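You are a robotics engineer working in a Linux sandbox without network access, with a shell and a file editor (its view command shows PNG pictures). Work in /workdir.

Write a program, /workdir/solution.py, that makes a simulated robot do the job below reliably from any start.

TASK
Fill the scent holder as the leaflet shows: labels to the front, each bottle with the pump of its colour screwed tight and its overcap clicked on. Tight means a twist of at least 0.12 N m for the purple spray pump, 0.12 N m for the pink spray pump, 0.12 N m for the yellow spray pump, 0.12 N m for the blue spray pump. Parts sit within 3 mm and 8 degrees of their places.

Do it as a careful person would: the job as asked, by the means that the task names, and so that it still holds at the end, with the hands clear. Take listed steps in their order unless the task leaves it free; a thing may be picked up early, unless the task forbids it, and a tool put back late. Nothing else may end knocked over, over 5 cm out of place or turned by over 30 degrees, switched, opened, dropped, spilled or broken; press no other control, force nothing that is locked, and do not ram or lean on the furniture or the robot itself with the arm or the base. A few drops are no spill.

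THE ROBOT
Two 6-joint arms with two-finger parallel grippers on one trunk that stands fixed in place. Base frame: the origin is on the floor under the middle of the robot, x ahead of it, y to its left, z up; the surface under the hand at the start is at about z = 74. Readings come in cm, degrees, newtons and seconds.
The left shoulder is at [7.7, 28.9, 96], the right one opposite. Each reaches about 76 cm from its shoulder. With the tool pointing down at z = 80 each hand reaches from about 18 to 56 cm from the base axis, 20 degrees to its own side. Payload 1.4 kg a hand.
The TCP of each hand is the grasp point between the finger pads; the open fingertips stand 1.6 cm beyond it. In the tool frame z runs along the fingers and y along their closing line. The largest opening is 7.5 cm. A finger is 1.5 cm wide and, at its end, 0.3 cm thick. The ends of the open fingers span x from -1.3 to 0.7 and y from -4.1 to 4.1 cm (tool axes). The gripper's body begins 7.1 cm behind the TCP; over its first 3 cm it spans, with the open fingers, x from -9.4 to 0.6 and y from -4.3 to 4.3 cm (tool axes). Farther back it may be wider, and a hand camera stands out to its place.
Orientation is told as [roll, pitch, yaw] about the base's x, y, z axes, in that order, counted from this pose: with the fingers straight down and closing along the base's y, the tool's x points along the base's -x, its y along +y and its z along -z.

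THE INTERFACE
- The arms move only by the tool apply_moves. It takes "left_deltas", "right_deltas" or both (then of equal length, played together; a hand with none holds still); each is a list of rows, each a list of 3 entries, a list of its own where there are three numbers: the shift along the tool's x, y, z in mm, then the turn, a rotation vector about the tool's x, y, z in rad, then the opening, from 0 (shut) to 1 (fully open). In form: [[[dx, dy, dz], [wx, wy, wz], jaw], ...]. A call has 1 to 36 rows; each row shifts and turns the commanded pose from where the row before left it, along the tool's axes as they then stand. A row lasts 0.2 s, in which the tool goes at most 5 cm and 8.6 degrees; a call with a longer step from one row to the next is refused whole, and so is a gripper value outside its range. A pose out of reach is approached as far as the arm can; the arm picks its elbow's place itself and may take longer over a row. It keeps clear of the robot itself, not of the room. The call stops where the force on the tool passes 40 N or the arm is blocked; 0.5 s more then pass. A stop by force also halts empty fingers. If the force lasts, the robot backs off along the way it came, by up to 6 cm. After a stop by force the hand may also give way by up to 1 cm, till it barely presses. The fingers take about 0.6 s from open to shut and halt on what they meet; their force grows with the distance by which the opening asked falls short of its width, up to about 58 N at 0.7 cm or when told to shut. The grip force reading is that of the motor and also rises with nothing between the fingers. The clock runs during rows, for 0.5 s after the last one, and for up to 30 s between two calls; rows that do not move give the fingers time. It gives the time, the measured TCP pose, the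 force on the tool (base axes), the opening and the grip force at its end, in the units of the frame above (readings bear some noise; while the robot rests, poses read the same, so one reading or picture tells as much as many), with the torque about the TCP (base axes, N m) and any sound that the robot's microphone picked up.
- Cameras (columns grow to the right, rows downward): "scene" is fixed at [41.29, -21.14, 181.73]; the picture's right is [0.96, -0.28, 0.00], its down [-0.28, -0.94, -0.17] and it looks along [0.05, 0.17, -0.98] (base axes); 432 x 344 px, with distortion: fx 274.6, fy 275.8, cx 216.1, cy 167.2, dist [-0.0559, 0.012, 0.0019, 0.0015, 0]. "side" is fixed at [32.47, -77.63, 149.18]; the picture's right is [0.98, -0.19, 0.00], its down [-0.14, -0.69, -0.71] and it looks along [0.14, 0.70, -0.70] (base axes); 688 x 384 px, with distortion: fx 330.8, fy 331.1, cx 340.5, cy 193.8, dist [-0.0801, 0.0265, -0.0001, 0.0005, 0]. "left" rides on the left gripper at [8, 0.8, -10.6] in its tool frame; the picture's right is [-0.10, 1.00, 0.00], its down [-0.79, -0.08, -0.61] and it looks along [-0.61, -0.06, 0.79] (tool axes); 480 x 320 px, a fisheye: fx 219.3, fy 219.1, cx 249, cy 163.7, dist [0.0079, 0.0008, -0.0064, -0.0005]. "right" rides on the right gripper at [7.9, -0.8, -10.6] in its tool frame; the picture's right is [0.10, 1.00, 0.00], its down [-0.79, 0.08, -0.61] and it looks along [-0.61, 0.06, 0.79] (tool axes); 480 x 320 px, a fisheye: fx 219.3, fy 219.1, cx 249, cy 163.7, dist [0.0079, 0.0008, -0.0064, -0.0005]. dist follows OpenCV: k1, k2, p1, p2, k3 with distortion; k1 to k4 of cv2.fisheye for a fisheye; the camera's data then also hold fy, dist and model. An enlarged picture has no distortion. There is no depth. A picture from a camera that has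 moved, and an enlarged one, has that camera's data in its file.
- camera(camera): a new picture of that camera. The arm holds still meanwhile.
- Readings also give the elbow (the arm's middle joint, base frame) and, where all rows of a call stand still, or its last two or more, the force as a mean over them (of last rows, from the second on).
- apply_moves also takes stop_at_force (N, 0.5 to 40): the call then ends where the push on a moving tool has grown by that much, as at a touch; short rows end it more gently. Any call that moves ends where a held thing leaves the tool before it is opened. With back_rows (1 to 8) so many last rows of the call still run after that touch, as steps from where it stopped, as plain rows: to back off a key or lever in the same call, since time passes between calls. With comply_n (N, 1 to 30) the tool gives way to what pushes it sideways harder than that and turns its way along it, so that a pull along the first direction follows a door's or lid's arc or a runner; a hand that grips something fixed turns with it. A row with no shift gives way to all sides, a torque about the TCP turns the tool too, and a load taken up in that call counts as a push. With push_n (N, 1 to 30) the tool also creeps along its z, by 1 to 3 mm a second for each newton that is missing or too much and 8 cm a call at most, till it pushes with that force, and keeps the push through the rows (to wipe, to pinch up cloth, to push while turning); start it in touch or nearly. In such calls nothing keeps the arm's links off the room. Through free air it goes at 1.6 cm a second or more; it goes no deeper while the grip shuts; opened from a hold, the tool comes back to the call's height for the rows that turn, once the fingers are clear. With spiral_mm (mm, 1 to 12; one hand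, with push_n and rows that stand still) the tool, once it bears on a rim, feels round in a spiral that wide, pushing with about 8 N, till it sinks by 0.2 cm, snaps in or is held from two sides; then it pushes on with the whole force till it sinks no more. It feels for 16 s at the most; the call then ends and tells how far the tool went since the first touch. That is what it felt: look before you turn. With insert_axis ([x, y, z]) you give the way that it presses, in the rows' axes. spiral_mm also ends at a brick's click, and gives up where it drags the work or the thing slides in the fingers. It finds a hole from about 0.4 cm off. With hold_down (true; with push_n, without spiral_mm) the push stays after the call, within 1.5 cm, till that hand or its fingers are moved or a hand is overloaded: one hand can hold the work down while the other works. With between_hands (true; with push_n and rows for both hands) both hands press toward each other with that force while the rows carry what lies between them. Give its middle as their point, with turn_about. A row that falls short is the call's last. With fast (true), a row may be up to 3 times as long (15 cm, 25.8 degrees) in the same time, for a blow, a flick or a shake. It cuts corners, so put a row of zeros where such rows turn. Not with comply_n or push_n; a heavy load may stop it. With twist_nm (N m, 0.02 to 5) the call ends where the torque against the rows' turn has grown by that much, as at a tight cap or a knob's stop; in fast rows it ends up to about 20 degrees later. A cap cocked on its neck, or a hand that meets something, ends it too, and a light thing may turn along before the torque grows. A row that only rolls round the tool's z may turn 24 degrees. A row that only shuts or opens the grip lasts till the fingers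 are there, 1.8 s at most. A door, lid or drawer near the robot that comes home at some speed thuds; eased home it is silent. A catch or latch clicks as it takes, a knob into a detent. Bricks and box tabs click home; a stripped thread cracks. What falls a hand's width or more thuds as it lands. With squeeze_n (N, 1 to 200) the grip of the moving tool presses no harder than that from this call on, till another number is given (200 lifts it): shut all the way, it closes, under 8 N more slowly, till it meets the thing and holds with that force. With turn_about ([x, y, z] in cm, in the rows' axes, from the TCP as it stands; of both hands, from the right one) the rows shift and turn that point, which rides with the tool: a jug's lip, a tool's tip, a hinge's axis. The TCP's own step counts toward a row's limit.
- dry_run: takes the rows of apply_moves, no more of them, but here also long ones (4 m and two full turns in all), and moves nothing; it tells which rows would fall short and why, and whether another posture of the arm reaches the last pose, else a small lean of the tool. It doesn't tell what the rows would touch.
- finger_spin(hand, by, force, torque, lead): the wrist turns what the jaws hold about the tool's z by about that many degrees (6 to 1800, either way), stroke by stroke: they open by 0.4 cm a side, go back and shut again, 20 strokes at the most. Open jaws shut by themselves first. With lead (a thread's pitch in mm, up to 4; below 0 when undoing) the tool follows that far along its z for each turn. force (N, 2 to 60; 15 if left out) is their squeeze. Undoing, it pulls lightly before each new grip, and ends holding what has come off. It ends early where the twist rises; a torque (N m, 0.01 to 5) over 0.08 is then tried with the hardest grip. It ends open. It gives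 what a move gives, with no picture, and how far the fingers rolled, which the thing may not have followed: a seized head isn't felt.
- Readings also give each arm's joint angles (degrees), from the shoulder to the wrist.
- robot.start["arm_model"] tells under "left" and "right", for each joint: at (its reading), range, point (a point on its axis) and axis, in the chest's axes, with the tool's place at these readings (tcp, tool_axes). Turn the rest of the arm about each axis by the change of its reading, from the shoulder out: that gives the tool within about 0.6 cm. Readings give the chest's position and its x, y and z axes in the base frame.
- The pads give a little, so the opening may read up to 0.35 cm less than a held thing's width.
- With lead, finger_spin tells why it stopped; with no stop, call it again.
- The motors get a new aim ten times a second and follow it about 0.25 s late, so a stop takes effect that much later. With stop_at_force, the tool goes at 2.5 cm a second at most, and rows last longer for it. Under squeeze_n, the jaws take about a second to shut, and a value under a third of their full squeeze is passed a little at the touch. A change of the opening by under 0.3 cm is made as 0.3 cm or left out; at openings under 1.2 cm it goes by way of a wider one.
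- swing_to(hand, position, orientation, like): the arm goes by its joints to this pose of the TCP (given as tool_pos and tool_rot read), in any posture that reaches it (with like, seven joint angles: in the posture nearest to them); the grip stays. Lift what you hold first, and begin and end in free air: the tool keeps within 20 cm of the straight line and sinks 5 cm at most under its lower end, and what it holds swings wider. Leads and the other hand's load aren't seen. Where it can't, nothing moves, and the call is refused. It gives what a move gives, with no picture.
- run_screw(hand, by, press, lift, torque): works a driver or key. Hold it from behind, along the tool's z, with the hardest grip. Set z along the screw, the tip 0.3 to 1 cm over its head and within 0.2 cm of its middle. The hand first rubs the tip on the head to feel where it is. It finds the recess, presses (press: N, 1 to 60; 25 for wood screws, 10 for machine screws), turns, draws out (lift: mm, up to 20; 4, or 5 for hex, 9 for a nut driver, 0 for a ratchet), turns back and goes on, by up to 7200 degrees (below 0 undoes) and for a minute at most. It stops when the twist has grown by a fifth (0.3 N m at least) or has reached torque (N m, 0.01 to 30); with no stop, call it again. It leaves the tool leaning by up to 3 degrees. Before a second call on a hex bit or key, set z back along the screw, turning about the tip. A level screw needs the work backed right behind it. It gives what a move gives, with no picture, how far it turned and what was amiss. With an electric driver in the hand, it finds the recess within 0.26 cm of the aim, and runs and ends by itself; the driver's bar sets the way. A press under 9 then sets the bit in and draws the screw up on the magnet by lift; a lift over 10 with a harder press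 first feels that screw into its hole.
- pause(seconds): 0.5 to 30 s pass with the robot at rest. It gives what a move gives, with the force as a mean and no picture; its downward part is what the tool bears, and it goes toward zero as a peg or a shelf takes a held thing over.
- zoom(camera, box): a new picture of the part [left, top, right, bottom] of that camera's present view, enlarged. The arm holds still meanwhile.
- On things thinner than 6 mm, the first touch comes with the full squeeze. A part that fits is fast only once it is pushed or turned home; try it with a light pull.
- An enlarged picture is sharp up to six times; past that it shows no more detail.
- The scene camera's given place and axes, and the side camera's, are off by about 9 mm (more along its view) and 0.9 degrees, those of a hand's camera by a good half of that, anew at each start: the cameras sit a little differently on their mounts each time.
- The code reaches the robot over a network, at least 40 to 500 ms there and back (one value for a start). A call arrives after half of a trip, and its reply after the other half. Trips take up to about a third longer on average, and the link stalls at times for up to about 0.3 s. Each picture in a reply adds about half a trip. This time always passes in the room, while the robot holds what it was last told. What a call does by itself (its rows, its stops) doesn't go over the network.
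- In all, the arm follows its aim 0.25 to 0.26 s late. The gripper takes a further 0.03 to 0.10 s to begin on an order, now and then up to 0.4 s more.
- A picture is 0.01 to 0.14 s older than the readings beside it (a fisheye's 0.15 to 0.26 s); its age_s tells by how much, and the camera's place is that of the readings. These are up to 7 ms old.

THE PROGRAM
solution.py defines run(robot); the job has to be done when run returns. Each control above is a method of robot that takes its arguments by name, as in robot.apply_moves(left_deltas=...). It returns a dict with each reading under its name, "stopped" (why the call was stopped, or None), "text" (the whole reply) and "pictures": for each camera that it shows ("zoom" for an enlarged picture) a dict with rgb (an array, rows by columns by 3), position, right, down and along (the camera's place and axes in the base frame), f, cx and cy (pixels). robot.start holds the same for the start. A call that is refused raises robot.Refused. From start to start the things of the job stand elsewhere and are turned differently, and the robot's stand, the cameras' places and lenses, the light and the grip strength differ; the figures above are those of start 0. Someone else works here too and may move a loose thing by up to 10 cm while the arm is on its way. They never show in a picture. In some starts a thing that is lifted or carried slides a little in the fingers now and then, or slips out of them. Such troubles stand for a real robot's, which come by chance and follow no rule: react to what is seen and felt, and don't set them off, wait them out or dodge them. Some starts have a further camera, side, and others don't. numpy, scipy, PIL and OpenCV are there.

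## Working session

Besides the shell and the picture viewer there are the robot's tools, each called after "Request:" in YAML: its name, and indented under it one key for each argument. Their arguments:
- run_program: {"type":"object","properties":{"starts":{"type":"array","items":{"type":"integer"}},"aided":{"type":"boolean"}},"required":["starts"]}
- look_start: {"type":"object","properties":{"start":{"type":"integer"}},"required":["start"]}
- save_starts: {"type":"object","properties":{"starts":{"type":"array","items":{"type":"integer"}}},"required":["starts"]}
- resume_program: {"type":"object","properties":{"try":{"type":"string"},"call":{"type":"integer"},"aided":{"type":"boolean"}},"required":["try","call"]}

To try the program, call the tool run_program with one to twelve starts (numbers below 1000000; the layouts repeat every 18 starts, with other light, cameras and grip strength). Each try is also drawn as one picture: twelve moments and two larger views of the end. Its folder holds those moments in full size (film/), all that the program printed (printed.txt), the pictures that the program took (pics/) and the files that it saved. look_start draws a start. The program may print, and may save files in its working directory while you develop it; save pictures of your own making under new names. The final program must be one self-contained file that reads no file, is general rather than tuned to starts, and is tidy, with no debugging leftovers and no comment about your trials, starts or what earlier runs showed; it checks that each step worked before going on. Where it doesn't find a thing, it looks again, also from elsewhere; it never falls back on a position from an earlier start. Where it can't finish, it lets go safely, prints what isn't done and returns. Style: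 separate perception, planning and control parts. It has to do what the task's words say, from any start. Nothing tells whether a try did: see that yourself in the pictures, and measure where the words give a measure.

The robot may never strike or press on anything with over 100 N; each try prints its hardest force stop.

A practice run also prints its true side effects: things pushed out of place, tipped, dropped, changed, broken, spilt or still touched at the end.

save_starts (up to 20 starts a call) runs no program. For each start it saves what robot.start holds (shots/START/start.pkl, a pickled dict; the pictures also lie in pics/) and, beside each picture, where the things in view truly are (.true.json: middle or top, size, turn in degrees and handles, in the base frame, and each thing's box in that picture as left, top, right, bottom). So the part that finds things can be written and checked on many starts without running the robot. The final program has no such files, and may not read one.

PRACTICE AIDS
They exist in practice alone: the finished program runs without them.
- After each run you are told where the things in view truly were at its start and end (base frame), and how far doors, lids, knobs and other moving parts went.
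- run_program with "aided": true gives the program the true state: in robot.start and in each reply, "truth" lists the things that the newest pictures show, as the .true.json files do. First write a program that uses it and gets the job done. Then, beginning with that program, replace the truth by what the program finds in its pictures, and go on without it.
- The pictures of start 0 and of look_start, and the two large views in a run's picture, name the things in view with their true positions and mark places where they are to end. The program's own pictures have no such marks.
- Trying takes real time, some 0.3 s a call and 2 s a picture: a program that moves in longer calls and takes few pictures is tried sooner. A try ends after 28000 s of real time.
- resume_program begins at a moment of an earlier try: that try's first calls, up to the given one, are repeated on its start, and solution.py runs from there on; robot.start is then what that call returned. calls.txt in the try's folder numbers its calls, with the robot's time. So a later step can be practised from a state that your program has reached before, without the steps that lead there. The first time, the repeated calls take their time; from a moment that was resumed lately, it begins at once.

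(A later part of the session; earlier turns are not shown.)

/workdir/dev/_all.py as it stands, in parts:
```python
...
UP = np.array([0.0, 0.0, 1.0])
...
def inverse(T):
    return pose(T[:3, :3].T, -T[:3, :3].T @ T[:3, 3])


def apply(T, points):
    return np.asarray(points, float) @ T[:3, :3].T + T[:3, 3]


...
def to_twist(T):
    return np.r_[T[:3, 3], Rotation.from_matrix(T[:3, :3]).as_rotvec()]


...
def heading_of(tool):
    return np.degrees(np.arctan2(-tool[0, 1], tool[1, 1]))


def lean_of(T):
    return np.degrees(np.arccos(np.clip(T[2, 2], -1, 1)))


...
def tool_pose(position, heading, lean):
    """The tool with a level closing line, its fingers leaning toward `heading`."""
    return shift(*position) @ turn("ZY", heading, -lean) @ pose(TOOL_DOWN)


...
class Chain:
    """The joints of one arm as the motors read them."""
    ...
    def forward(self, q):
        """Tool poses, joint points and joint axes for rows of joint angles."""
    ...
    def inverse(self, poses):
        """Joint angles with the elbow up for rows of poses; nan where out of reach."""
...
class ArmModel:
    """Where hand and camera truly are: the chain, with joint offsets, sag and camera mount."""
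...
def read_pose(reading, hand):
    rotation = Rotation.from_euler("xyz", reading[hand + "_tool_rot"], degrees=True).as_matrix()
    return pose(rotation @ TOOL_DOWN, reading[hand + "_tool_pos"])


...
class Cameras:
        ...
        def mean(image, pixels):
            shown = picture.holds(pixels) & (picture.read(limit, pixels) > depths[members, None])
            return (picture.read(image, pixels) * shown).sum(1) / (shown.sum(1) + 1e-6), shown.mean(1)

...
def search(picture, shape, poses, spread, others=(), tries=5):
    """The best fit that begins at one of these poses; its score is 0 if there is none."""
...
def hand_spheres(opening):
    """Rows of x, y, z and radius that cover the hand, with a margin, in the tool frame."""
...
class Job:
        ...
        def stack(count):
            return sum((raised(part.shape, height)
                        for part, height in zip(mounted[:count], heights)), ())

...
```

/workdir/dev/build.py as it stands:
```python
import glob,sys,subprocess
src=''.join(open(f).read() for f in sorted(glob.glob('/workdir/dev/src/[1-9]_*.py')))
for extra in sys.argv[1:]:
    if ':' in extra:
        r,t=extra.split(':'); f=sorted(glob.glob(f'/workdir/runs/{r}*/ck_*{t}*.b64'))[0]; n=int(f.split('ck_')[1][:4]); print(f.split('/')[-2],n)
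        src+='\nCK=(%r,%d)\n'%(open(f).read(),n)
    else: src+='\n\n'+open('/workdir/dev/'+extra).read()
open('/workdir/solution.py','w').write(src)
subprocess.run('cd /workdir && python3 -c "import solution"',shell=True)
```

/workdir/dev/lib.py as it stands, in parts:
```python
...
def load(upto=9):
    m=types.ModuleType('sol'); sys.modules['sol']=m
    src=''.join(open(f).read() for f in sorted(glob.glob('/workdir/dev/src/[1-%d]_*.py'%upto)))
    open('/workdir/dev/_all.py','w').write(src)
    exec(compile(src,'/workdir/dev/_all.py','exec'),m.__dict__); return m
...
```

```bash
cd /workdir/dev && cat lib.py && sed -n 1,330p src/2_perception.py
```

```text
import glob,sys,types
def load(upto=9):
    m=types.ModuleType('sol'); sys.modules['sol']=m
    src=''.join(open(f).read() for f in sorted(glob.glob('/workdir/dev/src/[1-%d]_*.py'%upto)))
    open('/workdir/dev/_all.py','w').write(src)
    exec(compile(src,'/workdir/dev/_all.py','exec'),m.__dict__); return m
def overlay(S,pic,bodies,others=(),flip=False,scale=1):
    import cv2,numpy as np
    im=np.clip(pic.rgb[...,::-1]*255,0,255).astype(np.uint8).copy()
    for b in bodies:
        for e in S.visible_edges(pic,b,[o for o in others if o is not b]):
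            off,q=S.find_edge(pic,e,3)
            for x,f,s in zip(e.pixels,off,q):
                ok=s>.3 and abs(f)<1.8
                cv2.circle(im,tuple(int(round(v)) for v in x),0 if ok else 1,(0,255,0) if ok else (0,0,255),-1)
    return im[::-1,::-1] if flip else im

def unpickle(S,data):
    import pickle,io,zlib
    class U(pickle.Unpickler):
        def persistent_load(s,p): return None if p=='robot' else getattr(S,p)
    return U(io.BytesIO(zlib.decompress(data))).load()
def cases(S,run):
    import pickle,cv2
    d=sorted(glob.glob('/workdir/runs/'+run+'*'))[0]; nz,C=pickle.load(open(d+'/cases.pkl','rb'))
    Z=sorted(glob.glob(d+'/pics/*_zoom.png'),key=lambda f:int(f.split('/')[-1].split('_')[0]))[-nz:]
    for c in C:
        c=unpickle(S,c); c['pic']=lambda c=c:S.Picture(cv2.imread(Z[c['src'][0]])[...,::-1]*c['src'][2],c['focal'],c['centre'],c['camera'],c['joints'])
        c['shape']=c['a'][0].shape if c['name']=='fit' else c['a'][0]; yield c
def job_of(S,run,tag):
    import base64
    return unpickle(S,base64.b64decode(open(sorted(glob.glob('/workdir/runs/%s/ck_*%s*.b64'%(run,tag)))[0]).read()))
def picture_of(S,job,f,hand='right'):
    import json,cv2
    d=json.load(open(f[:-3]+'json')); m=job.calibration.models[hand]
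    q=m.chain.inverse(S.camera_pose(d)@S.inverse(m.given_mount))[0]
    return S.Picture(cv2.imread(f)[...,::-1]*job.cameras.gains[hand],d['f'],(d['cx'],d['cy']),job.calibration.camera(hand,q),q)


# ======================================================================================
# Perception
# ======================================================================================

TABLE_COLOUR = np.array([0.66, 0.64, 0.54])
# Hue, its tolerance and the least saturation of each paint.
PAINTS = {"purple": (272, 28, 0.16), "pink": (345, 20, 0.18), "yellow": (48.5, 9, 0.38),
          "blue": (211, 9, 0.42), "wood": (27, 14, 0.32)}
# Where a glossy face mirrors the table, only a tint of its paint is left.
TINTS = {"purple": (0.1, -0.7, 0.7), "pink": (0.7, -0.7, 0.0), "yellow": (0.45, 0.35, -0.8),
         "blue": (-0.7, 0.0, 0.7)}

Body = namedtuple("Body", "shape pose")
Edge = namedtuple("Edge", "points pixels normals paint gloss")
Fit = namedtuple("Fit", "pose score frame information")
Sighting = namedtuple("Sighting", "camera joints of_holder seen frame weight")


def ramp(value, width):
    return np.clip(0.5 + value / width, 0, 1)


class Picture:
    """A white-balanced picture without distortion, with the pose of its camera."""

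    def __init__(self, rgb, focal, centre, camera, joints=None):
        self.rgb = cv2.GaussianBlur(np.float32(rgb), (0, 0), 0.7)
        self.focal, self.centre = focal, np.array(centre)
        self.camera, self.joints = camera, joints
        self.size = np.array(rgb.shape[1::-1])
        self.masks = {}

    @property
    def eye(self):
        return self.camera[:3, 3]

    @cached_property
    def hsv(self):
        return cv2.split(cv2.cvtColor(cv2.GaussianBlur(self.rgb, (0, 0), 0.8), cv2.COLOR_RGB2HSV))

    def local(self, points):
        return (points - self.eye) @ self.camera[:3, :3]

    def pixels(self, points):
        local = self.local(points)
        return self.centre + self.focal * local[..., :2] / np.maximum(local[..., 2:], 0.5)

    def holds(self, pixels, margin=1):
        return ((pixels > margin) & (pixels < self.size - 1 - margin)).all(-1)

    def read(self, image, pixels):
        x, y = np.moveaxis(np.clip(pixels + 0.5, 0, self.size - 1).astype(int), -1, 0)
        return image[y, x]

    def mask(self, paint):
        """How much each pixel looks like this paint, from 0 to 1."""
        if paint not in self.masks:
            hue, saturation, value = self.hsv
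            if paint in PAINTS:
                middle, width, least = PAINTS[paint]
                mask = (ramp(width - abs(wrap(hue - middle)), 0.6 * width)
                        * ramp(saturation - least, 0.14) * ramp(value - 0.07, 0.05))
            elif paint == "white":
                mask = ramp(0.17 - saturation, 0.1) * ramp(value - 0.3, 0.1)
            elif paint == "dark":
                mask = ramp(0.3 - value, 0.1) * ramp(0.3 - saturation, 0.15)
            else:
                detail = abs(value - cv2.GaussianBlur(value, (0, 0), 3)) / (value + 0.05)
                mask = (ramp(cv2.blur(np.minimum(detail, 0.1), (15, 15)) - 0.012, 0.016)
                        * ramp(0.25 - saturation, 0.15) * ramp(value - 0.3, 0.1))
                mask = cv2.dilate(mask, np.ones((25, 25)))
                mask = cv2.dilate(cv2.erode(mask, np.ones((91, 91))), np.ones((51, 51)))
            self.masks[paint] = np.float32(mask)
        return self.masks[paint]


def in_line(eye, points, bodies):
    """The solids, with their poses, that lie near a sight line to these points."""
    lines = (points - eye) / np.linalg.norm(points - eye, axis=1, keepdims=True)
    for body in bodies:
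        for solid in body.shape:
            toward = apply(body.pose, solid.middle) - eye
            aside = toward @ toward - (lines @ toward).max(initial=0) ** 2
            if solid.facing is None and aside < (solid.radius + 0.6) ** 2:
                yield solid, body.pose


def hidden(eye, points, bodies, margin=0.1):
    """Which of these points lie behind one of the bodies."""
    out = np.zeros(len(points), bool)
    for solid, T in in_line(eye, points, bodies):
        back = inverse(T)
        out |= solid.entry(apply(back, eye), apply(back, points), margin) < 0.995
    return out


class Cameras:
    """Takes pictures, and gives each the camera's calibrated pose."""

    def __init__(self, robot, calibration):
        self.robot, self.calibration = robot, calibration
        self.lenses = robot.start["pictures"]
        self.gains = {name: self.white_balance(name) for name in self.lenses}

    def size(self, name):
        return np.array(self.lenses[name]["rgb"].shape[1::-1])

    def lens_pixels(self, name, camera, points):
        """Where points fall in the camera's own, distorted picture."""
        lens, local = self.lenses[name], apply(inverse(camera), points)
        k = lens["dist"]
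        radius = np.hypot(local[:, 0], local[:, 1]) + 1e-9
        angle = np.arctan2(radius, local[:, 2])
        if lens["model"] == "fisheye":
            bent = angle * np.polyval([*k[::-1], 1], np.minimum(angle, 1.3) ** 2)
        else:
            slope = np.tan(np.minimum(angle, 1.1))
            bent = slope * (1 + k[0] * slope ** 2 + k[1] * slope ** 4)
        return [lens["cx"], lens["cy"]] + local[:, :2] * (lens["f"] * bent / radius)[:, None]

    def white_balance(self, name):
        lens = self.lenses[name]
        table = corners(np.arange(28, 62), np.arange(-50, 50), [TABLE])
        pixels = self.lens_pixels(name, camera_pose(lens), table).round().astype(int)
        x, y = pixels[((pixels > 0) & (pixels < self.size(name))).all(1)].T
        colours = lens["rgb"][y, x].astype(float)
        bright = colours[colours.sum(1) >= np.percentile(colours.sum(1), 45)]
        return TABLE_COLOUR / np.median(bright, 0)

    def zoom(self, name, low, high):
        box = [float(v) for v in (*low, *high)]
        data = ask(self.robot, "zoom", camera=name, box=box)["pictures"]["zoom"]
        joints = None
        if name in HANDS:
            model = self.calibration.models[name]
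            joints = model.chain.inverse(camera_pose(data) @ inverse(model.given_mount))[0]
        return Picture(data["rgb"] * self.gains[name], data["f"], (data["cx"], data["cy"]),
                       self.calibration.camera(name, joints), joints)

    def close_up(self, name, camera, points):
        """An enlarged picture of these points, or of as many as are in view."""
        size = self.size(name)
        pixels = np.clip(self.lens_pixels(name, camera, points), 0, size)
        aspect = size.min() if name in HANDS else size
        span = np.clip((np.ptp(pixels, axis=0) + 8) / aspect, 0.25 if name in HANDS else 0.17, 1)
        span = span.max() * aspect
        low = np.clip((pixels.min(0) + pixels.max(0) - span) / 2, 0, size - span)
        return self.zoom(name, low, low + span)

    def overview(self, name):
        """A wide picture; that of a fixed camera is pieced together from enlarged ones."""
        size = self.size(name)
        if name in HANDS:
            low = (size - size.min()) / 2
            return self.zoom(name, low, size - low)
        focal, centre, span = 3 * self.lenses[name]["f"], 1.5 * size, size * 0.355
        canvas = np.zeros((*(3 * size[::-1]), 3), np.float32)
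        for place in itertools.product((0, 0.5, 1), repeat=2):
            low = place * (size - span)
            tile = self.zoom(name, low, low + span)
            scale = focal / tile.focal
            warp = np.c_[scale * np.eye(2), centre - scale * tile.centre]
            cv2.warpAffine(tile.rgb, warp, canvas.shape[1::-1], canvas,
                           borderMode=cv2.BORDER_TRANSPARENT)
        return Picture(canvas, focal, centre, tile.camera)


def silhouette(picture, points, spacing, margin):
    """Points along the outline of a convex solid, with the outward normals in the picture."""
    depth = picture.local(points)[:, 2]
    pixels = picture.pixels(points)
    first = cv2.convexHull(np.float32(pixels), returnPoints=False).ravel()
    second = np.roll(first, -1)
    sides = pixels[second] - pixels[first]
    lengths = np.linalg.norm(sides, axis=1) + 1e-9
    ends = np.r_[0, np.cumsum(lengths)]
    steps = np.arange(spacing / 2, ends[-1], max(spacing, ends[-1] / 1500))
    side = np.searchsorted(ends, steps) - 1
    part = (steps - ends[side]) / lengths[side]
    a, b = first[side], second[side]
    near, far = np.maximum(depth[a], 0.5), np.maximum(depth[b], 0.5)
    part = (part * near / (part * near + (1 - part) * far))[:, None]
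    normals = sides[side, ::-1] * [1, -1] / lengths[side, None]
    normals *= np.sign(((pixels[a] - pixels[first].mean(0)) * normals).sum())
    found = points[a] * (1 - part) + points[b] * part
    keep = picture.holds(picture.pixels(found), margin) & (np.minimum(near, far) > 1)
    return found[keep], normals[keep]


def visible_edges(picture, body, others, spacing=5, margin=4):
    """The parts of the body's outlines that should show in the picture."""
    edges, eye = [], apply(inverse(body.pose), picture.eye)
    for solid in body.shape:
        toward = eye - solid.middle
        flat = solid.facing is not None
        if solid.paint is None or flat and toward @ solid.facing < 0.15 * np.linalg.norm(toward):
            continue
        points, normals = silhouette(picture, apply(body.pose, solid.points), spacing, margin)
        pixel_size = picture.local(points)[:, 2:] / picture.focal
        outward = 3 * pixel_size * normals @ picture.camera[:3, :2].T
        keep = np.ones(len(points), bool)
        own = Body([other for other in body.shape if other is not solid], body.pose)
        for other, T in in_line(picture.eye, points, [own, *others]):
            back = inverse(T)
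            start, is_own = apply(back, picture.eye), T is body.pose
            if flat and is_own:
                keep &= other.entry(start, apply(back, points), -0.05) > 0.995
                continue
            outside, inside = (other.entry(start, apply(back, points + sign * outward),
                                           0.0 if is_own else 0.1) for sign in (1, -1))
            keep &= inside > 0.995
            keep &= outside == np.inf if other.paint == solid.paint else is_own | (outside > 0.99)
        if keep.any():
            gloss = 0.2 / pixel_size.mean() if solid.paint in COLOURS and not flat else 0
            edges.append(Edge(apply(inverse(body.pose), points[keep]),
                              picture.pixels(points[keep]), normals[keep], solid.paint, gloss))
    return edges


def find_edge(picture, edge, reach):
    """Searches across an expected edge: the offsets in pixels, and how sure each is."""
    fine = 2 if reach <= 6 else 1
    across = np.arange(-reach - 13, reach + 6.01, 1 / fine)
    places = np.float32(edge.pixels[:, None] + edge.normals[:, None] * across[None, :, None])
    along = np.float32(edge.normals[:, None, ::-1] * [1, -1])

    def profile(image):
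        return sum(cv2.remap(image, places + step * along, None, cv2.INTER_LINEAR,
                             borderMode=cv2.BORDER_REPLICATE) for step in (-1.2, 0, 1.2)) / 3

    def beside(values, sign):
        return sum(np.roll(values, -sign * step * fine, 1) for step in (2, 3, 4)) / 3

    colours = profile(picture.rgb)
    change = np.roll(colours, -fine, 1) - np.roll(colours, fine, 1)
    strength = np.linalg.norm(change, axis=2)
    if edge.paint == "hole":
        inner, outer = beside(colours.sum(2), -1), beside(colours.sum(2), 1)
        strength = np.maximum(change.sum(2), 0) / 1.7
        weight = np.clip(4 * (outer - inner) / (outer + 0.05), 0, 1)
    elif edge.paint in ("any", "print"):
        weight = np.ones_like(strength)
    else:
        paint = profile(picture.mask(edge.paint))
        inner, band = beside(paint, -1), int(min(edge.gloss, 8) * fine)
        if band > 1:
            inner = 0.4 * inner + 0.6 * maximum_filter1d(inner, band, 1, origin=(band - 1) // 2)
        if edge.paint in TINTS:
            tint = colours / (colours.sum(2, keepdims=True) + 0.05) @ TINTS[edge.paint]
            inner = np.maximum(inner, 0.55 * ramp(beside(tint, -1) - beside(tint, 1) - 0.02, 0.02))
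        weight = np.clip(1.3 * inner, 0, 1) * (1 - 0.85 * beside(paint, 1))
    peak = (strength >= np.roll(strength, 1, 1)) & (strength >= np.roll(strength, -1, 1))
    merit = (np.sqrt(strength) * weight * peak * (abs(across) <= reach)
             * np.exp(-0.5 * (across / (1.2 * reach)) ** 2))
    rows, best = np.arange(len(merit)), np.clip(merit.argmax(1), 1, len(across) - 2)
    before, top, after = (strength[rows, best + step] for step in (-1, 0, 1))
    between = np.clip(0.5 * (before - after) / (before - 2 * top + after - 1e-9), -0.5, 0.5)
    sure = ramp(top - 0.035, 0.04) * ramp(weight[rows, best] - 0.4, 0.5) * (merit[rows, best] > 0)
    return across[best] + between / fine, sure


def fit(picture, body, spread, others=(), reach=0.5, frame=None):
    """Moves a body so that its outlines meet the picture's edges.

    `spread` tells how far it may be off (cm and degrees) in `frame`, by default the base's
    axes at its middle. `reach` (cm) is how far edges are first looked for.
    """
    middle = apply(body.pose, body.shape[0].middle)
    frame = shift(*middle) if frame is None else frame
    anchor = inverse(frame) @ body.pose
    prior = np.diag(np.r_[spread[:3], np.radians(spread[3:])] ** -2.0)
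    first = np.clip(reach * picture.focal / np.linalg.norm(middle - picture.eye), 4, 48)
    x, T = np.zeros(6), body.pose
    for pixels in [first / 2 ** k for k in range(4) if first / 2 ** k > 3.5] + [3, 3]:
        edges = visible_edges(picture, Body(body.shape, T), others)
        if sum(len(edge.points) for edge in edges) < 8:
            return Fit(body.pose, 0.0, frame, np.zeros((6, 6)))
        offsets, sure = np.hstack([find_edge(picture, edge, round(pixels)) for edge in edges])
        points, seen, normals = (np.vstack([edge[k] for edge in edges]) for k in range(3))
        seen = seen + normals * offsets[:, None]
        for step in range(4):
            placed = apply(T, points)
            local = picture.local(placed)
            misses = ((seen - picture.pixels(placed)) * normals).sum(1)
            scale = max(0.7, pixels / (2 + 2 * step))
            weights = sure / (1 + (misses / scale) ** 2) ** 2 / (6 * scale ** 2)
            slope = np.c_[normals, -(normals * local[:, :2]).sum(1) / local[:, 2]]
            slope = slope * picture.focal / local[:, 2:] @ picture.camera[:3, :3].T @ frame[:3, :3]
            jacobian = np.c_[slope, np.cross(apply(inverse(frame), placed) - x[:3], slope)]
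            information = jacobian.T @ (jacobian * weights[:, None])
            x += np.linalg.solve(information + prior, jacobian.T @ (weights * misses) - prior @ x)
            T = frame @ from_twist(x) @ anchor
    score = np.mean(np.minimum(2 * sure, 1) * (abs(misses) < 1.8))
    return Fit(T, score, frame, information)


def track(picture, body, spread, others=(), frame=None):
    """Fits a body near its pose; while it fits badly, also from starts ever farther aside."""
    near = np.vstack([np.eye(3), -np.eye(3)]) / 2
    far = sorted(corners(*[np.linspace(-1.8, 1.8, 7)] * 2, [0]), key=np.linalg.norm)
    loose = np.maximum(spread, (0.8, 0.8, 0.8, 2, 2, 2))
    best = fit(picture, body, spread, others, frame=frame)
    for steps, leeway, enough in ((near, spread, 0.85), (far, loose, 0.72)):
        for step in steps @ picture.camera[:3, :3].T:
            if best.score < enough:
                found = fit(picture, Body(body.shape, shift(*step) @ body.pose), leeway, others,
                            frame=None if frame is None else shift(*step) @ frame)
                best = found if found.score > best.score + 0.06 else best
    return best


def height_on_axis(picture, shape, base, heights, others):
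    """How high above a pose, and on its axis, a round thing stands; and the fit's score."""
    fits = [fit(picture, Body(shape, base @ shift(z=height)), (0.04, 0.04, 0.3, 0.1, 0.1, 0.1),
                others, 0.25) for height in heights]
    best = max(fits, key=lambda found: found.score)
    return apply(inverse(base), best.pose[:3, 3])[2], best.score


def screen(picture, paint, bodies):
    """For each pixel, the depth beyond which it tells nothing about a thing of this paint."""
    out = np.full(picture.rgb.shape[:2], np.inf, np.float32)
    layers = []
    for body in bodies:
        for solid in body.shape:
            points = apply(body.pose, solid.points)
            depths = picture.local(points)[:, 2]
            if depths.min() > 1 and (solid.facing is None or solid.paint == paint):
```

```bash
cd /workdir/dev && cat > x21.py <<'EOF'
def run(robot):
    import pickle,re
    rng=np.random.default_rng(0); out=[]; m=ArmModel(robot.start,'right'); T0=read_pose(robot.start,'right')
    while len(out)<260:
        a=rng.uniform(-60,60); r=rng.uniform(40,50); z=rng.uniform(76,100); h=rng.uniform(-180,180); l=rng.uniform(0,75)
        d=np.array([np.cos(np.radians(a)),np.sin(np.radians(a)),0])
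        P=np.array([tool_pose(d*(r-k)+z*UP,h,l) for k in range(30)]); q=m.chain.inverse(P); lo,hi=m.chain.limits
        ok=((q>lo+.05)&(q<hi-.05)).all(1); n=np.argmin(np.r_[ok,False])
        if n<16: continue
        q0=m.chain.inverse(T0)[0]; way=m.chain.forward(np.array([q0+(q[0]-q0)*t for t in np.arange(1,7)/6]))[0]
        rows=[]; last=T0
        for T in [*way,*P[1:n]]:
            s=to_twist(inverse(last)@T); rows.append([(10*s[:3]).tolist(),s[3:].tolist(),1.0]); last=T
        try: t=robot.dry_run(right_deltas=rows)['text']
        except robot.Refused as e: t='REF '+str(e)
        out.append((P[:n],q[:n],t))
    pickle.dump(out,open('body.pkl','wb')); print(out[0][2][:300])
EOF
python3 build.py x21.py
```

```text
(no output)
```

Request:
run_program:
  starts: [0]

```text
start 0: the program ran to its end; ended at 81 s after 260 calls; force stops 0; side effects: none; picture: runs/042_start0/film.png
truly, at the start (base frame, cm): purple scent bottle middle [50.6, 32.9, 78.9], turned -104.0 degrees; pink scent bottle middle [60.2, 10.0, 78.9], turned 167.0 degrees; yellow scent bottle middle [38.8, 13.2, 78.9], turned 13.0 degrees; blue scent bottle middle [51.0, 22.4, 78.9], turned -112.0 degrees; purple spray pump middle [54.6, -47.0, 80.0], turned -98.0 degrees; purple overcap middle [53.9, -28.9, 75.5], turned -115.0 degrees; pink spray pump middle [56.2, -35.9, 80.0], turned -98.0 degrees; pink overcap middle [40.7, -48.0, 75.5], turned 159.0 degrees; yellow spray pump middle [53.8, -52.5, 80.0], turned -98.0 degrees; yellow overcap middle [58.9, -21.9, 75.5], turned 32.0 degrees; blue spray pump middle [55.4, -41.4, 80.0], turned -98.0 degrees; blue overcap middle [35.3, -35.9, 75.5], turned -120.0 degrees; pump stand middle [55.0, -44.2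, 77.7], turned -98.0 degrees
truly, at the end (base frame, cm): purple scent bottle middle [50.6, 32.9, 78.9], turned -104.0 degrees; pink scent bottle middle [60.2, 10.0, 78.9], turned 167.0 degrees; yellow scent bottle middle [38.8, 13.2, 78.9], turned 13.0 degrees; blue scent bottle middle [51.0, 22.4, 78.9], turned -112.0 degrees; purple spray pump middle [54.6, -47.0, 80.0], turned -98.0 degrees; purple overcap middle [53.9, -28.9, 75.5], turned -115.0 degrees; pink spray pump middle [56.2, -35.9, 80.0], turned -98.0 degrees; pink overcap middle [40.7, -48.0, 75.5], turned 159.0 degrees; yellow spray pump middle [53.8, -52.5, 80.0], turned -98.0 degrees; yellow overcap middle [58.9, -21.9, 75.5], turned 32.0 degrees; blue spray pump middle [55.4, -41.4, 80.0], turned -98.0 degrees; blue overcap middle [35.3, -35.9, 75.5], turned -120.0 degrees; pump stand middle [55.0, -44.2, 77.7], turned -98.0 degrees
every row is in reach
```

```bash
cd /workdir/dev && cat > t61.py <<'EOF'
import pickle,re,lib,numpy as np
S=lib.load(); from sol import *
out=pickle.load(open('/workdir/runs/042_start0/body.pkl','rb'))
start=pickle.load(open('/workdir/shots/0/start.pkl','rb')); ch=Chain(start,'right')
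k=0; B=[]
for P,q,t in out:
    m=re.search(r"row (\d+)[^;]*?would meet the robot's body",t)
    if 'every row' not in t and k<4: print(t[:400]); k+=1
    if m:
        i=int(m.group(1))-6
        if i>=1:
            T,p,a=ch.forward(q[i]); T=T[0]; p=p[0]
            B.append(np.r_[T[:3,3],p[2],p[3],p[4],apply(T,(8.6,0,-11.4)),heading_of(T),180-lean_of(T)])
B=np.array(B); np.set_printoptions(linewidth=200,suppress=True,precision=0)
print(len(B)); print(B[np.argsort(B[:,7])][::2])
EOF
python3 t61.py
```

```text
right hand would fall short: row 11, 12, 13, 14, 15, 16, 17, 18, 19, 20, 21, 22, 23, 24, 25, 26, 27, 28, 29, 30, 31, 32, 33, 34, 35 (row 11: the arm would meet the robot's body; short by 0.7 cm and 0.0 degrees; another posture of the arm reaches the last pose)
right hand would fall short: row 6, 7, 8, 9, 10, 11, 12, 13, 14, 15, 16, 17, 18, 19, 20, 21, 22, 23, 24, 25, 26, 27, 28, 29, 30, 31, 32, 33, 34, 35 (row 6: the arm would meet the other arm; short by 11.9 cm and 12.0 degrees; no clear posture reaches the last pose from here)
right hand would fall short: row 19, 20, 21, 22, 23, 24, 25, 26, 27, 28, 29, 30, 31, 32, 33, 34, 35 (row 19: the arm would meet the robot's body; short by 0.4 cm and 0.0 degrees; no clear posture reaches the last pose from here)
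right hand would fall short: row 5, 6, 7, 8, 9, 10, 11, 12, 13, 14, 15, 16, 17, 18, 19, 20, 21, 22, 23, 24, 25, 26, 27, 28, 29, 30, 31, 32, 33, 34, 35 (row 5: the arm would meet the other arm; short by 11.4 cm and 10.0 degrees; no clear posture reaches the last pose from here)
96
[[ 19. -32.  93.  -2. -21. 118.  15. -40. 115.  17. -42. 107.  11. -43.  95.  53.  46.]
 [ 21. -36.  83.  -0. -27. 121.  19. -36. 108.  23. -38. 101.  13. -44.  91.  46.  19.]
 [ 24. -39.  88. -10. -21. 113.  12. -33. 108.  19. -37. 106.  11. -34.  90. -23.  45.]
 [ 18. -21.  94. -15. -25. 108.   9. -31. 113.  15. -32. 108.  11. -33.  92.  59.  59.]
 [ 28. -24.  79.   5. -30. 122.  19. -29. 101.  26. -28.  97.  17. -33.  83.  39.  39.]
 [ 30. -26.  80.   5. -30. 122.  21. -28. 102.  28. -28.  98.  18. -31.  84.  21.  34.]
 [ 25. -31.  80.   6. -30. 122.  24. -27. 104.  27. -26.  97.  28. -39.  91. 111.   2.]
 [ 28. -24.  77.  11. -29. 122.  22. -26. 100.  29. -25.  95.  18. -31.  83.  32.  26.]
 [ 20. -27.  90.  -2. -32. 120.  22. -26. 114.  26. -25. 107.  11. -31. 100.  27.   7.]
 [ 28. -21.  79.   6. -30. 122.  20. -25. 102.  27. -23.  98.  17. -28.  84.  35.  33.]
 [ 27. -17.  79.   7. -29. 122.  17. -25.  99.  24. -22.  96.  17. -27.  81.  46.  43.]
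 [ 20. -18.  83.   2. -32. 122.  21. -23. 107.  25. -21. 100.  23. -31.  88. 102.  31.]
 [ 23. -13.  82.   2. -33. 121.  16. -23. 103.  22. -18. 100.  17. -25.  85.  62.  43.]
 [ 21. -21.  83.   3. -32. 122.  21. -21. 107.  24. -19. 100.  12. -13.  92. -41.  13.]
 [ 23. -18.  78.   8. -29. 122.  20. -21. 102.  25. -17.  96.  18. -29.  86.  64.  21.]
 [ 23. -14.  80.   6. -30. 122.  20. -20. 104.  25. -16.  99.  19. -27.  86.  74.  29.]
 [ 21. -17.  81.   8. -29. 122.  24. -20. 105.  27. -18.  98.  15. -10.  92. -45.   1.]
 [ 12. -12.  95.   1. -43. 117.  10. -19. 118.  13. -13. 113.   9. -25. 101.  74.  28.]
 [ 22. -16.  80.   6. -30. 122.  21. -19. 105.  25. -16.  98.  24. -28.  88. 102.  21.]
 [ 21. -16.  86.   3. -32. 122.  21. -19. 110.  25. -16. 103.  26. -27.  93. 114.  22.]
 [ 19. -16.  80.   7. -29. 122.  20. -17. 105.  23. -14.  98.   9. -14.  90. -14.  10.]
 [ 18. -17.  84.   5. -31. 122.  21. -16. 108.  24. -13. 101.   9. -21.  95.  21.   4.]
 [ 23. -18.  78.  11. -26. 122.  22. -16. 102.  26. -13.  95.  21. -28.  88.  81.   7.]
 [ 22.  -2.  82.   9. -26. 122.  19. -15. 102.  24.  -9.  98.  22. -16.  83.  90.  48.]
 [ 29.  -3.  86.   7. -29. 122.  17. -14. 105.  22.  -8. 103.  17. -12.  86.  36.  53.]
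 [ 25. -14.  76.  13. -24. 121.  25. -14. 101.  28. -12.  94.  31. -23.  85. 124.  17.]
 [ 22.  -7.  80.   9. -26. 122.  20. -13. 104.  24.  -8.  99.  22. -20.  86.  91.  29.]
 [ 22. -13.  81.  10. -26. 122.  22. -12. 105.  25. -10.  97.  17.  -2.  89. -66.  14.]
 [ 21. -11.  83.   8. -27. 122.  21. -12. 107.  24.  -8. 100.  28. -20.  91. 123.  18.]
 [ 32.  -7.  79.  12. -22. 121.  21. -12. 100.  26.  -6.  96.  18.  -9.  81.   8.  43.]
 [ 22.  -3.  78.  14. -22. 121.  24. -11. 100.  28.  -6.  94.  28. -15.  81. 119.  40.]
 [ 20.   2.  86.   8. -27. 122.  18. -10. 107.  22.  -4. 103.  21. -12.  88.  94.  45.]
 [ 20. -10.  83.   8. -27. 122.  20. -10. 108.  22.  -7. 100.  10.  -4.  92. -28.  13.]
 [ 30.   2.  84.  11. -18. 120.  14. -10.  96.  17.  -2.  97.  17.  -3.  79.  23.  73.]
 [ 22.  -7.  77.  13. -22. 121.  23.  -9. 101.  26.  -7.  94.  17.   1.  88. -62.   5.]
 [ 20.   2.  80.  13. -21. 121.  23.  -9. 101.  27.  -4.  95.  27. -11.  80. 118.  51.]
 [ 20. -13.  85.   9. -26. 122.  22.  -9. 109.  24.  -6. 102.  16. -20.  97.  64.   1.]
 [ 32.  -7.  86.   9. -25. 122.  19.  -8. 106.  23.  -2. 101.  18.  -5.  86.  -8.  53.]
 [ 20.   3.  82.  12. -22. 121.  22.  -8. 103.  26.  -2.  98.  26. -10.  83. 117.  48.]
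 [ 22.  -3.  77.  12. -20. 121.  20.  -8. 101.  23.  -2.  95.  19. -15.  84.  77.  24.]
 [ 22.  -9.  81.  12. -22. 121.  23.  -7. 105.  26.  -3.  98.  18. -18.  91.  64.   4.]
 [ 29. -14.  81.  13. -20. 120.  22.  -6. 102.  24.  -4.  94.  19.  -4.  81. -43.  49.]
 [ 28.  -6.  80.  12. -21. 121.  24.  -6. 105.  27.  -2.  98.  16.  -2.  87. -16.  27.]
 [ 18.  -6.  88.   8. -26. 122.  19.  -6. 112.  22.  -1. 105.  10. -12.  98.  39.   7.]
 [ 19.  -4.  78.  11. -20. 121.  20.  -5. 102.  22.  -1.  95.   8.  -2.  88. -11.  10.]
 [ 21.  -9.  83.  10. -23. 122.  20.  -5. 107.  22.  -1. 100.  22. -17.  94.  96.   1.]
 [ 30.  -5.  76.  15. -17. 118.  26.  -3. 100.  28.   0.  93.  18.   1.  81. -28.  31.]
 [ 17.  -4.  87.   8. -23. 122.  13.  -1. 111.  14.   2. 103.   5.   2.  93. -26.  32.]]
```

```bash
cd /workdir/dev && cat > t62.py <<'EOF'
import pickle,re,lib,numpy as np
S=lib.load(); from sol import *
from scipy.optimize import differential_evolution
out=pickle.load(open('/workdir/runs/042_start0/body.pkl','rb'))
B=[];OK=[]
for P,q,t in out:
    m=re.search(r"row (\d+): the arm would meet the robot's body",t)
    if m and int(m.group(1))>7: i=int(m.group(1))-6; B.append(P[i]); OK+=list(P[:i])
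    elif 'every row' in t: OK+=list(P)
B=np.array(B); OK=np.array(OK); sp=hand_spheres(7.5); print(len(B),len(OK))
def pts(P): return sp[:,:3]@P[:,:3,:3].transpose(0,2,1)+P[:,None,:3,3]
pb,po=pts(B),pts(OK)
def d(p,x):
    v=np.stack([p[...,0]-x[0],abs(p[...,1])-x[1],p[...,2]-x[2]],-1)
    return (np.linalg.norm(np.maximum(v,0),axis=-1)+np.minimum(v.max(-1),0)-sp[:,3]).min(1)
r=differential_evolution(lambda x:np.minimum(abs(d(pb,x)),3).mean()+5*np.clip(-d(po[::3],x)-.5,0,3).mean(),[(0,25),(5,60),(70,110)],seed=0,maxiter=30)
np.set_printoptions(linewidth=200,suppress=True,precision=1); print(r.x,r.fun); D=d(pb,r.x); print(np.sort(D)); print(np.percentile(d(po,r.x),[0,.5,1,2,5]))
for T,g in zip(B,D):
    if g>2: print(T[:3,3],round(heading_of(T)),round(180-lean_of(T)),round(g,1))
EOF
python3 t62.py
```

```text
96 3957
[15.5 33.8 85.4] 0.8711936736392532
[-1.8 -1.7 -1.6 -1.5 -1.5 -1.5 -1.4 -1.3 -1.2 -1.2 -1.  -1.  -0.9 -0.9 -0.8 -0.8 -0.8 -0.8 -0.8 -0.8 -0.6 -0.6 -0.4 -0.4 -0.3 -0.3 -0.3 -0.2 -0.2 -0.2 -0.2 -0.2 -0.1 -0.1 -0.1 -0.1 -0.1 -0.1 -0.1
  0.   0.   0.   0.   0.   0.   0.1  0.1  0.1  0.1  0.1  0.2  0.2  0.2  0.2  0.3  0.4  0.4  0.4  0.4  0.4  0.4  0.4  0.4  0.4  0.5  0.5  0.5  0.5  0.5  0.5  0.5  0.5  0.6  0.6  0.6  0.6  0.7  0.8
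  0.8  0.8  0.8  0.9  1.2  1.4  1.7  2.4  2.8  3.5  4.   5.3  5.6  6.2  7.4  7.5 10.3 11.8]
[-1.4 -0.8 -0.8 -0.5  0.9]
[ 20.  -30.3  92.1] 53 46 5.3
[ 22.2 -18.6  97.8] 22 43 11.8
[ 19.4 -31.7  93.2] 53 46 6.2
[ 12.4 -12.4  94.7] 74 28 7.5
[ 19.9 -11.9  97.8] 42 68 5.6
[ 18.  -21.1  94. ] 59 59 4.0
[ 12.8 -13.   89.7] 83 27 2.4
[ 21.9 -19.6  85.7] 40 13 2.8
[ 18.3 -19.5  97.4] 54 45 10.3
[ 20.3 -26.9  89.5] 27 7 3.5
[ 17.  -27.5  94.7] -64 6 7.4
```

```bash
cd /workdir && awk -F'[][ ]' '$2>=829 && $2<=860' runs/041_start47/log.txt | cut -c1-200; echo; awk -F'[][ ]' '$2>=858 && $2<=885' runs/041_start44/log.txt | cut -c1-200
```

```text
[829 1744s] DROP blue pump xyz [ 57.22 -34.3   91.57] yaw 64.1 lean 0.5
[830 1745s] TEXT heard: thud
[831 1748s] SETBACK test drop ['install', 'carry', 'insert', 'travel']
[831 1748s] TROUBLE blue pump ['test drop']
[831 1748s] CHECKPOINT rec
[831 1748s] recover blue pump
[832 1750s] withdraw right
[833 1752s] find blue pump
[833 1752s] go right xyz [ 19. -50.  97.] head -58 lean 0
[843 1758s]     fit blue 0.84 xyz [ 49.33 -34.27  75.71] yaw -102.4 lean 105.0
[843 1758s]     fit blue 0.41 xyz [ 49.15 -34.08  75.35] yaw 58.6 lean 90.0
[843 1758s]     fit blue 0.43 xyz [ 49.86 -32.85  75.35] yaw -118.8 lean 90.0
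[843 1758s]     fit blue 0.52 xyz [ 49.54 -32.5   75.35] yaw -90.9 lean 90.0
[843 1758s]     fit blue 0.66 xyz [ 49.34 -34.02  75.35] yaw 85.0 lean 90.0
[843 1758s]     fit blue 0.44 xyz [ 49.72 -33.94  75.35] yaw 96.3 lean 90.0
[843 1758s] SURVEY ['blue pump'] missing []
[843 1758s] spot blue pump [ 49.53 -33.31  75.45]
[843 1758s] go right xyz [ 43.3 -32.3  92. ] head -4 lean 10
[845 1771s]     search blue 0.00 None
[845 1771s]     search blue 0.44 xyz [ 48.99 -34.22  75.67] yaw -91.5 lean 105.0
[845 1771s]     fit blue 0.93 xyz [ 49.22 -34.01  75.28] yaw -15.8 lean 90.1
[845 1771s]     fit blue 0.94 xyz [ 49.22 -34.01  75.3 ] yaw 18.7 lean 90.0
[845 1771s]     fit blue 0.28 xyz [ 49.21 -34.12  75.76] yaw -90.8 lean 121.9
[845 1771s]     fit blue 0.54 xyz [ 48.95 -34.08  75.84] yaw -170.7 lean 95.0
[845 1771s]     fit blue 0.94 xyz [ 49.23 -34.01  75.28] yaw -7.4 lean 90.2
[845 1771s]     search blue 0.64 xyz [ 49.08 -34.03  75.38] yaw 81.0 lean 90.0
[845 1771s]     fit blue 0.58 xyz [ 49.3  -33.99  75.06] yaw 95.2 lean 88.1
[845 1771s]     fit blue 0.59 xyz [ 49.37 -33.97  74.96] yaw 97.9 lean 83.6
[845 1771s]     fit blue 0.92 xyz [ 49.26 -34.01  75.22] yaw -25.7 lean 90.3
[845 1771s]     fit blue 0.93 xyz [ 49.23 -34.01  75.27] yaw 173.9 lean 90.1
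[845 1771s]     fit blue 0.63 xyz [ 49.38 -33.96  74.91] yaw 0.8 lean 86.9
[845 1771s] inspect blue pump
[845 1771s] go right xyz [ 43.2 -34.1  86.6] head -7 lean 20
[847 1775s]     search blue 0.80 xyz [ 49.14 -34.28  75.27] yaw -58.5 lean 90.8
[847 1775s]     fit blue 0.80 xyz [ 49.22 -34.27  75.23] yaw -54.1 lean 91.0
[847 1775s]     looks blue pump [0.] xyz [ 49.22 -34.27  75.23] yaw -96.7 lean 91.0
[847 1775s] PLAN blue pump xyz [ 49.22 -34.27  75.38] yaw -96.7 lean 91.0 right w0.4 h-5.5 skew 0 xyz [ 48.6 -39.7  76.4] head 83 lean 1 xyz [31.44  5.44 75.65] yaw 45.0 lean 90.0
[847 1775s] pick right blue pump right
[847 1775s] go right xyz [ 48.6 -39.7  80.9] head 83 lean 1
[849 1786s]     search blue 0.59 xyz [ 49.24 -34.    75.2 ] yaw -83.5 lean 90.8
[849 1786s]     fit blue 0.57 xyz [ 49.23 -33.85  75.05] yaw 1.7 lean 90.0
[851 1790s]     settle [ 0.62  0.01 -0.95] -> [ 0.26 -0.03  0.24] 0.27 in 1
[853 1793s]     search blue 0.58 xyz [ 49.24 -33.89  75.02] yaw -82.6 lean 91.0
[853 1793s]     fit blue 0.62 xyz [ 49.18 -33.86  74.98] yaw -113.2 lean 90.7
[855 1800s]     settle [-0.15  0.24 -0.26] -> [-0.15  0.02 -0.12] 0.16 in 2
[857 1804s] STOP stopped in row 4 (right hand): the force on the tool passed its limit at 40 N (the readings are from after the stop); the commanded pose is now the measured one
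[857 1804s] SETBACK the right arm was stopped: stopped in row 4 (right hand): the force on the tool passed its limit at 40 N (the readings are from after the stop); the commanded pose is now the measu
[857 1804s] TROUBLE blue pump ['the right arm was stopped: stopped in row 4 (right hand): the force on the tool passed its limit at 40 N (the readings are from after the stop); the commanded pose is n
[857 1804s] CHECKPOINT rec
[857 1804s] recover blue pump
[858 1805s] withdraw right
[860 1809s] find blue pump
[860 1809s] go right xyz [ 19. -50.  97.] head -58 lean 0

[858 1662s]     fit yellow 0.67 xyz [ 38.15 -26.04  75.71] yaw -48.6 lean 105.0
[858 1662s]     fit yellow 0.62 xyz [ 37.75 -25.58  75.71] yaw -58.1 lean 105.0
[858 1662s]     fit yellow 0.33 xyz [ 36.99 -24.37  75.71] yaw 120.0 lean 105.0
[858 1662s]     fit yellow 0.30 xyz [ 37.7  -26.15  75.71] yaw -75.0 lean 105.0
[858 1662s]     fit yellow 0.36 xyz [ 37.28 -24.77  75.71] yaw 117.1 lean 105.0
[858 1662s]     fit yellow 0.49 xyz [ 36.9  -24.71  75.35] yaw -45.4 lean 90.0
[858 1662s]     fit yellow 0.75 xyz [ 37.83 -25.88  75.35] yaw 119.5 lean 90.0
[858 1662s]     fit yellow 0.40 xyz [ 37.16 -24.51  75.35] yaw 104.0 lean 90.0
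[858 1662s]     fit yellow 0.44 xyz [ 38.24 -25.66  75.35] yaw -31.1 lean 90.0
[858 1662s]     fit yellow 0.49 xyz [ 36.89 -24.64  75.35] yaw 131.6 lean 90.0
[858 1662s] SURVEY ['yellow pump'] missing []
[858 1662s] spot yellow pump [ 37.5  -25.3   75.45]
[858 1662s] go right xyz [ 32.3 -24.5  91.1] head 8 lean 10
[860 1672s]     search yellow 0.00 None
[860 1672s]     search yellow 0.53 xyz [ 37.14 -26.57  75.7 ] yaw -73.3 lean 105.0
[860 1672s]     fit yellow 0.72 xyz [ 37.2  -26.44  75.62] yaw -75.1 lean 102.6
[860 1672s]     fit yellow 0.53 xyz [ 36.99 -26.39  75.58] yaw 29.0 lean 88.9
[860 1672s]     fit yellow 0.56 xyz [ 37.24 -26.39  75.74] yaw -86.8 lean 117.1
[860 1672s]     fit yellow 0.79 xyz [ 37.25 -26.36  75.48] yaw -131.8 lean 99.6
[860 1672s]     fit yellow 0.53 xyz [ 37.15 -26.55  75.77] yaw -28.2 lean 109.4
[860 1672s]     search yellow 0.75 xyz [ 37.28 -26.06  75.27] yaw 94.2 lean 90.0
[860 1672s] inspect yellow pump
[860 1672s] go right xyz [ 34.5 -26.3  86.9] head 4 lean 10
[862 1674s]     search yellow 0.76 xyz [ 37.44 -26.45  75.6 ] yaw -76.0 lean 101.8
[862 1674s]     fit yellow 0.68 xyz [ 37.53 -26.49  75.53] yaw -76.2 lean 99.6
[862 1674s]     looks yellow pump [0.] xyz [ 37.44 -26.45  75.6 ] yaw -68.6 lean 101.8
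[862 1674s] PLAN yellow pump xyz [ 37.44 -26.45  75.62] yaw -68.6 lean 101.8 right w2.7 h1.2 skew 0 xyz [ 36.8 -24.9  76.1] head 111 lean 37 final
[862 1674s] pick right yellow pump right
[862 1674s] go right xyz [ 36.8 -24.9  81.6] head 111 lean 37
[864 1686s]     search yellow 0.58 xyz [ 37.66 -25.58  75.66] yaw -59.3 lean 102.3
[864 1686s]     fit yellow 0.60 xyz [ 37.17 -24.78  75.46] yaw -54.7 lean 101.3
[866 1689s]     settle [ 0.09  0.8  -0.16] -> [ 0.11 -0.13 -0.05] 0.17 in 1
[868 1691s]     search yellow 0.80 xyz [ 37.83 -25.66  75.64] yaw -56.6 lean 101.6
[870 1695s]     settle [0.34 0.12 0.19] -> [-0.14 -0.02 -0.06] 0.14 in 2
[882 1715s] SETBACK the right hand does not get to its pose ['install', 'carry', 'pick', 'settle']
[882 1715s] TROUBLE yellow pump ['the right hand does not get to its pose']
[882 1715s] CHECKPOINT rec
[882 1715s] recover yellow pump
[883 1716s] withdraw right
```

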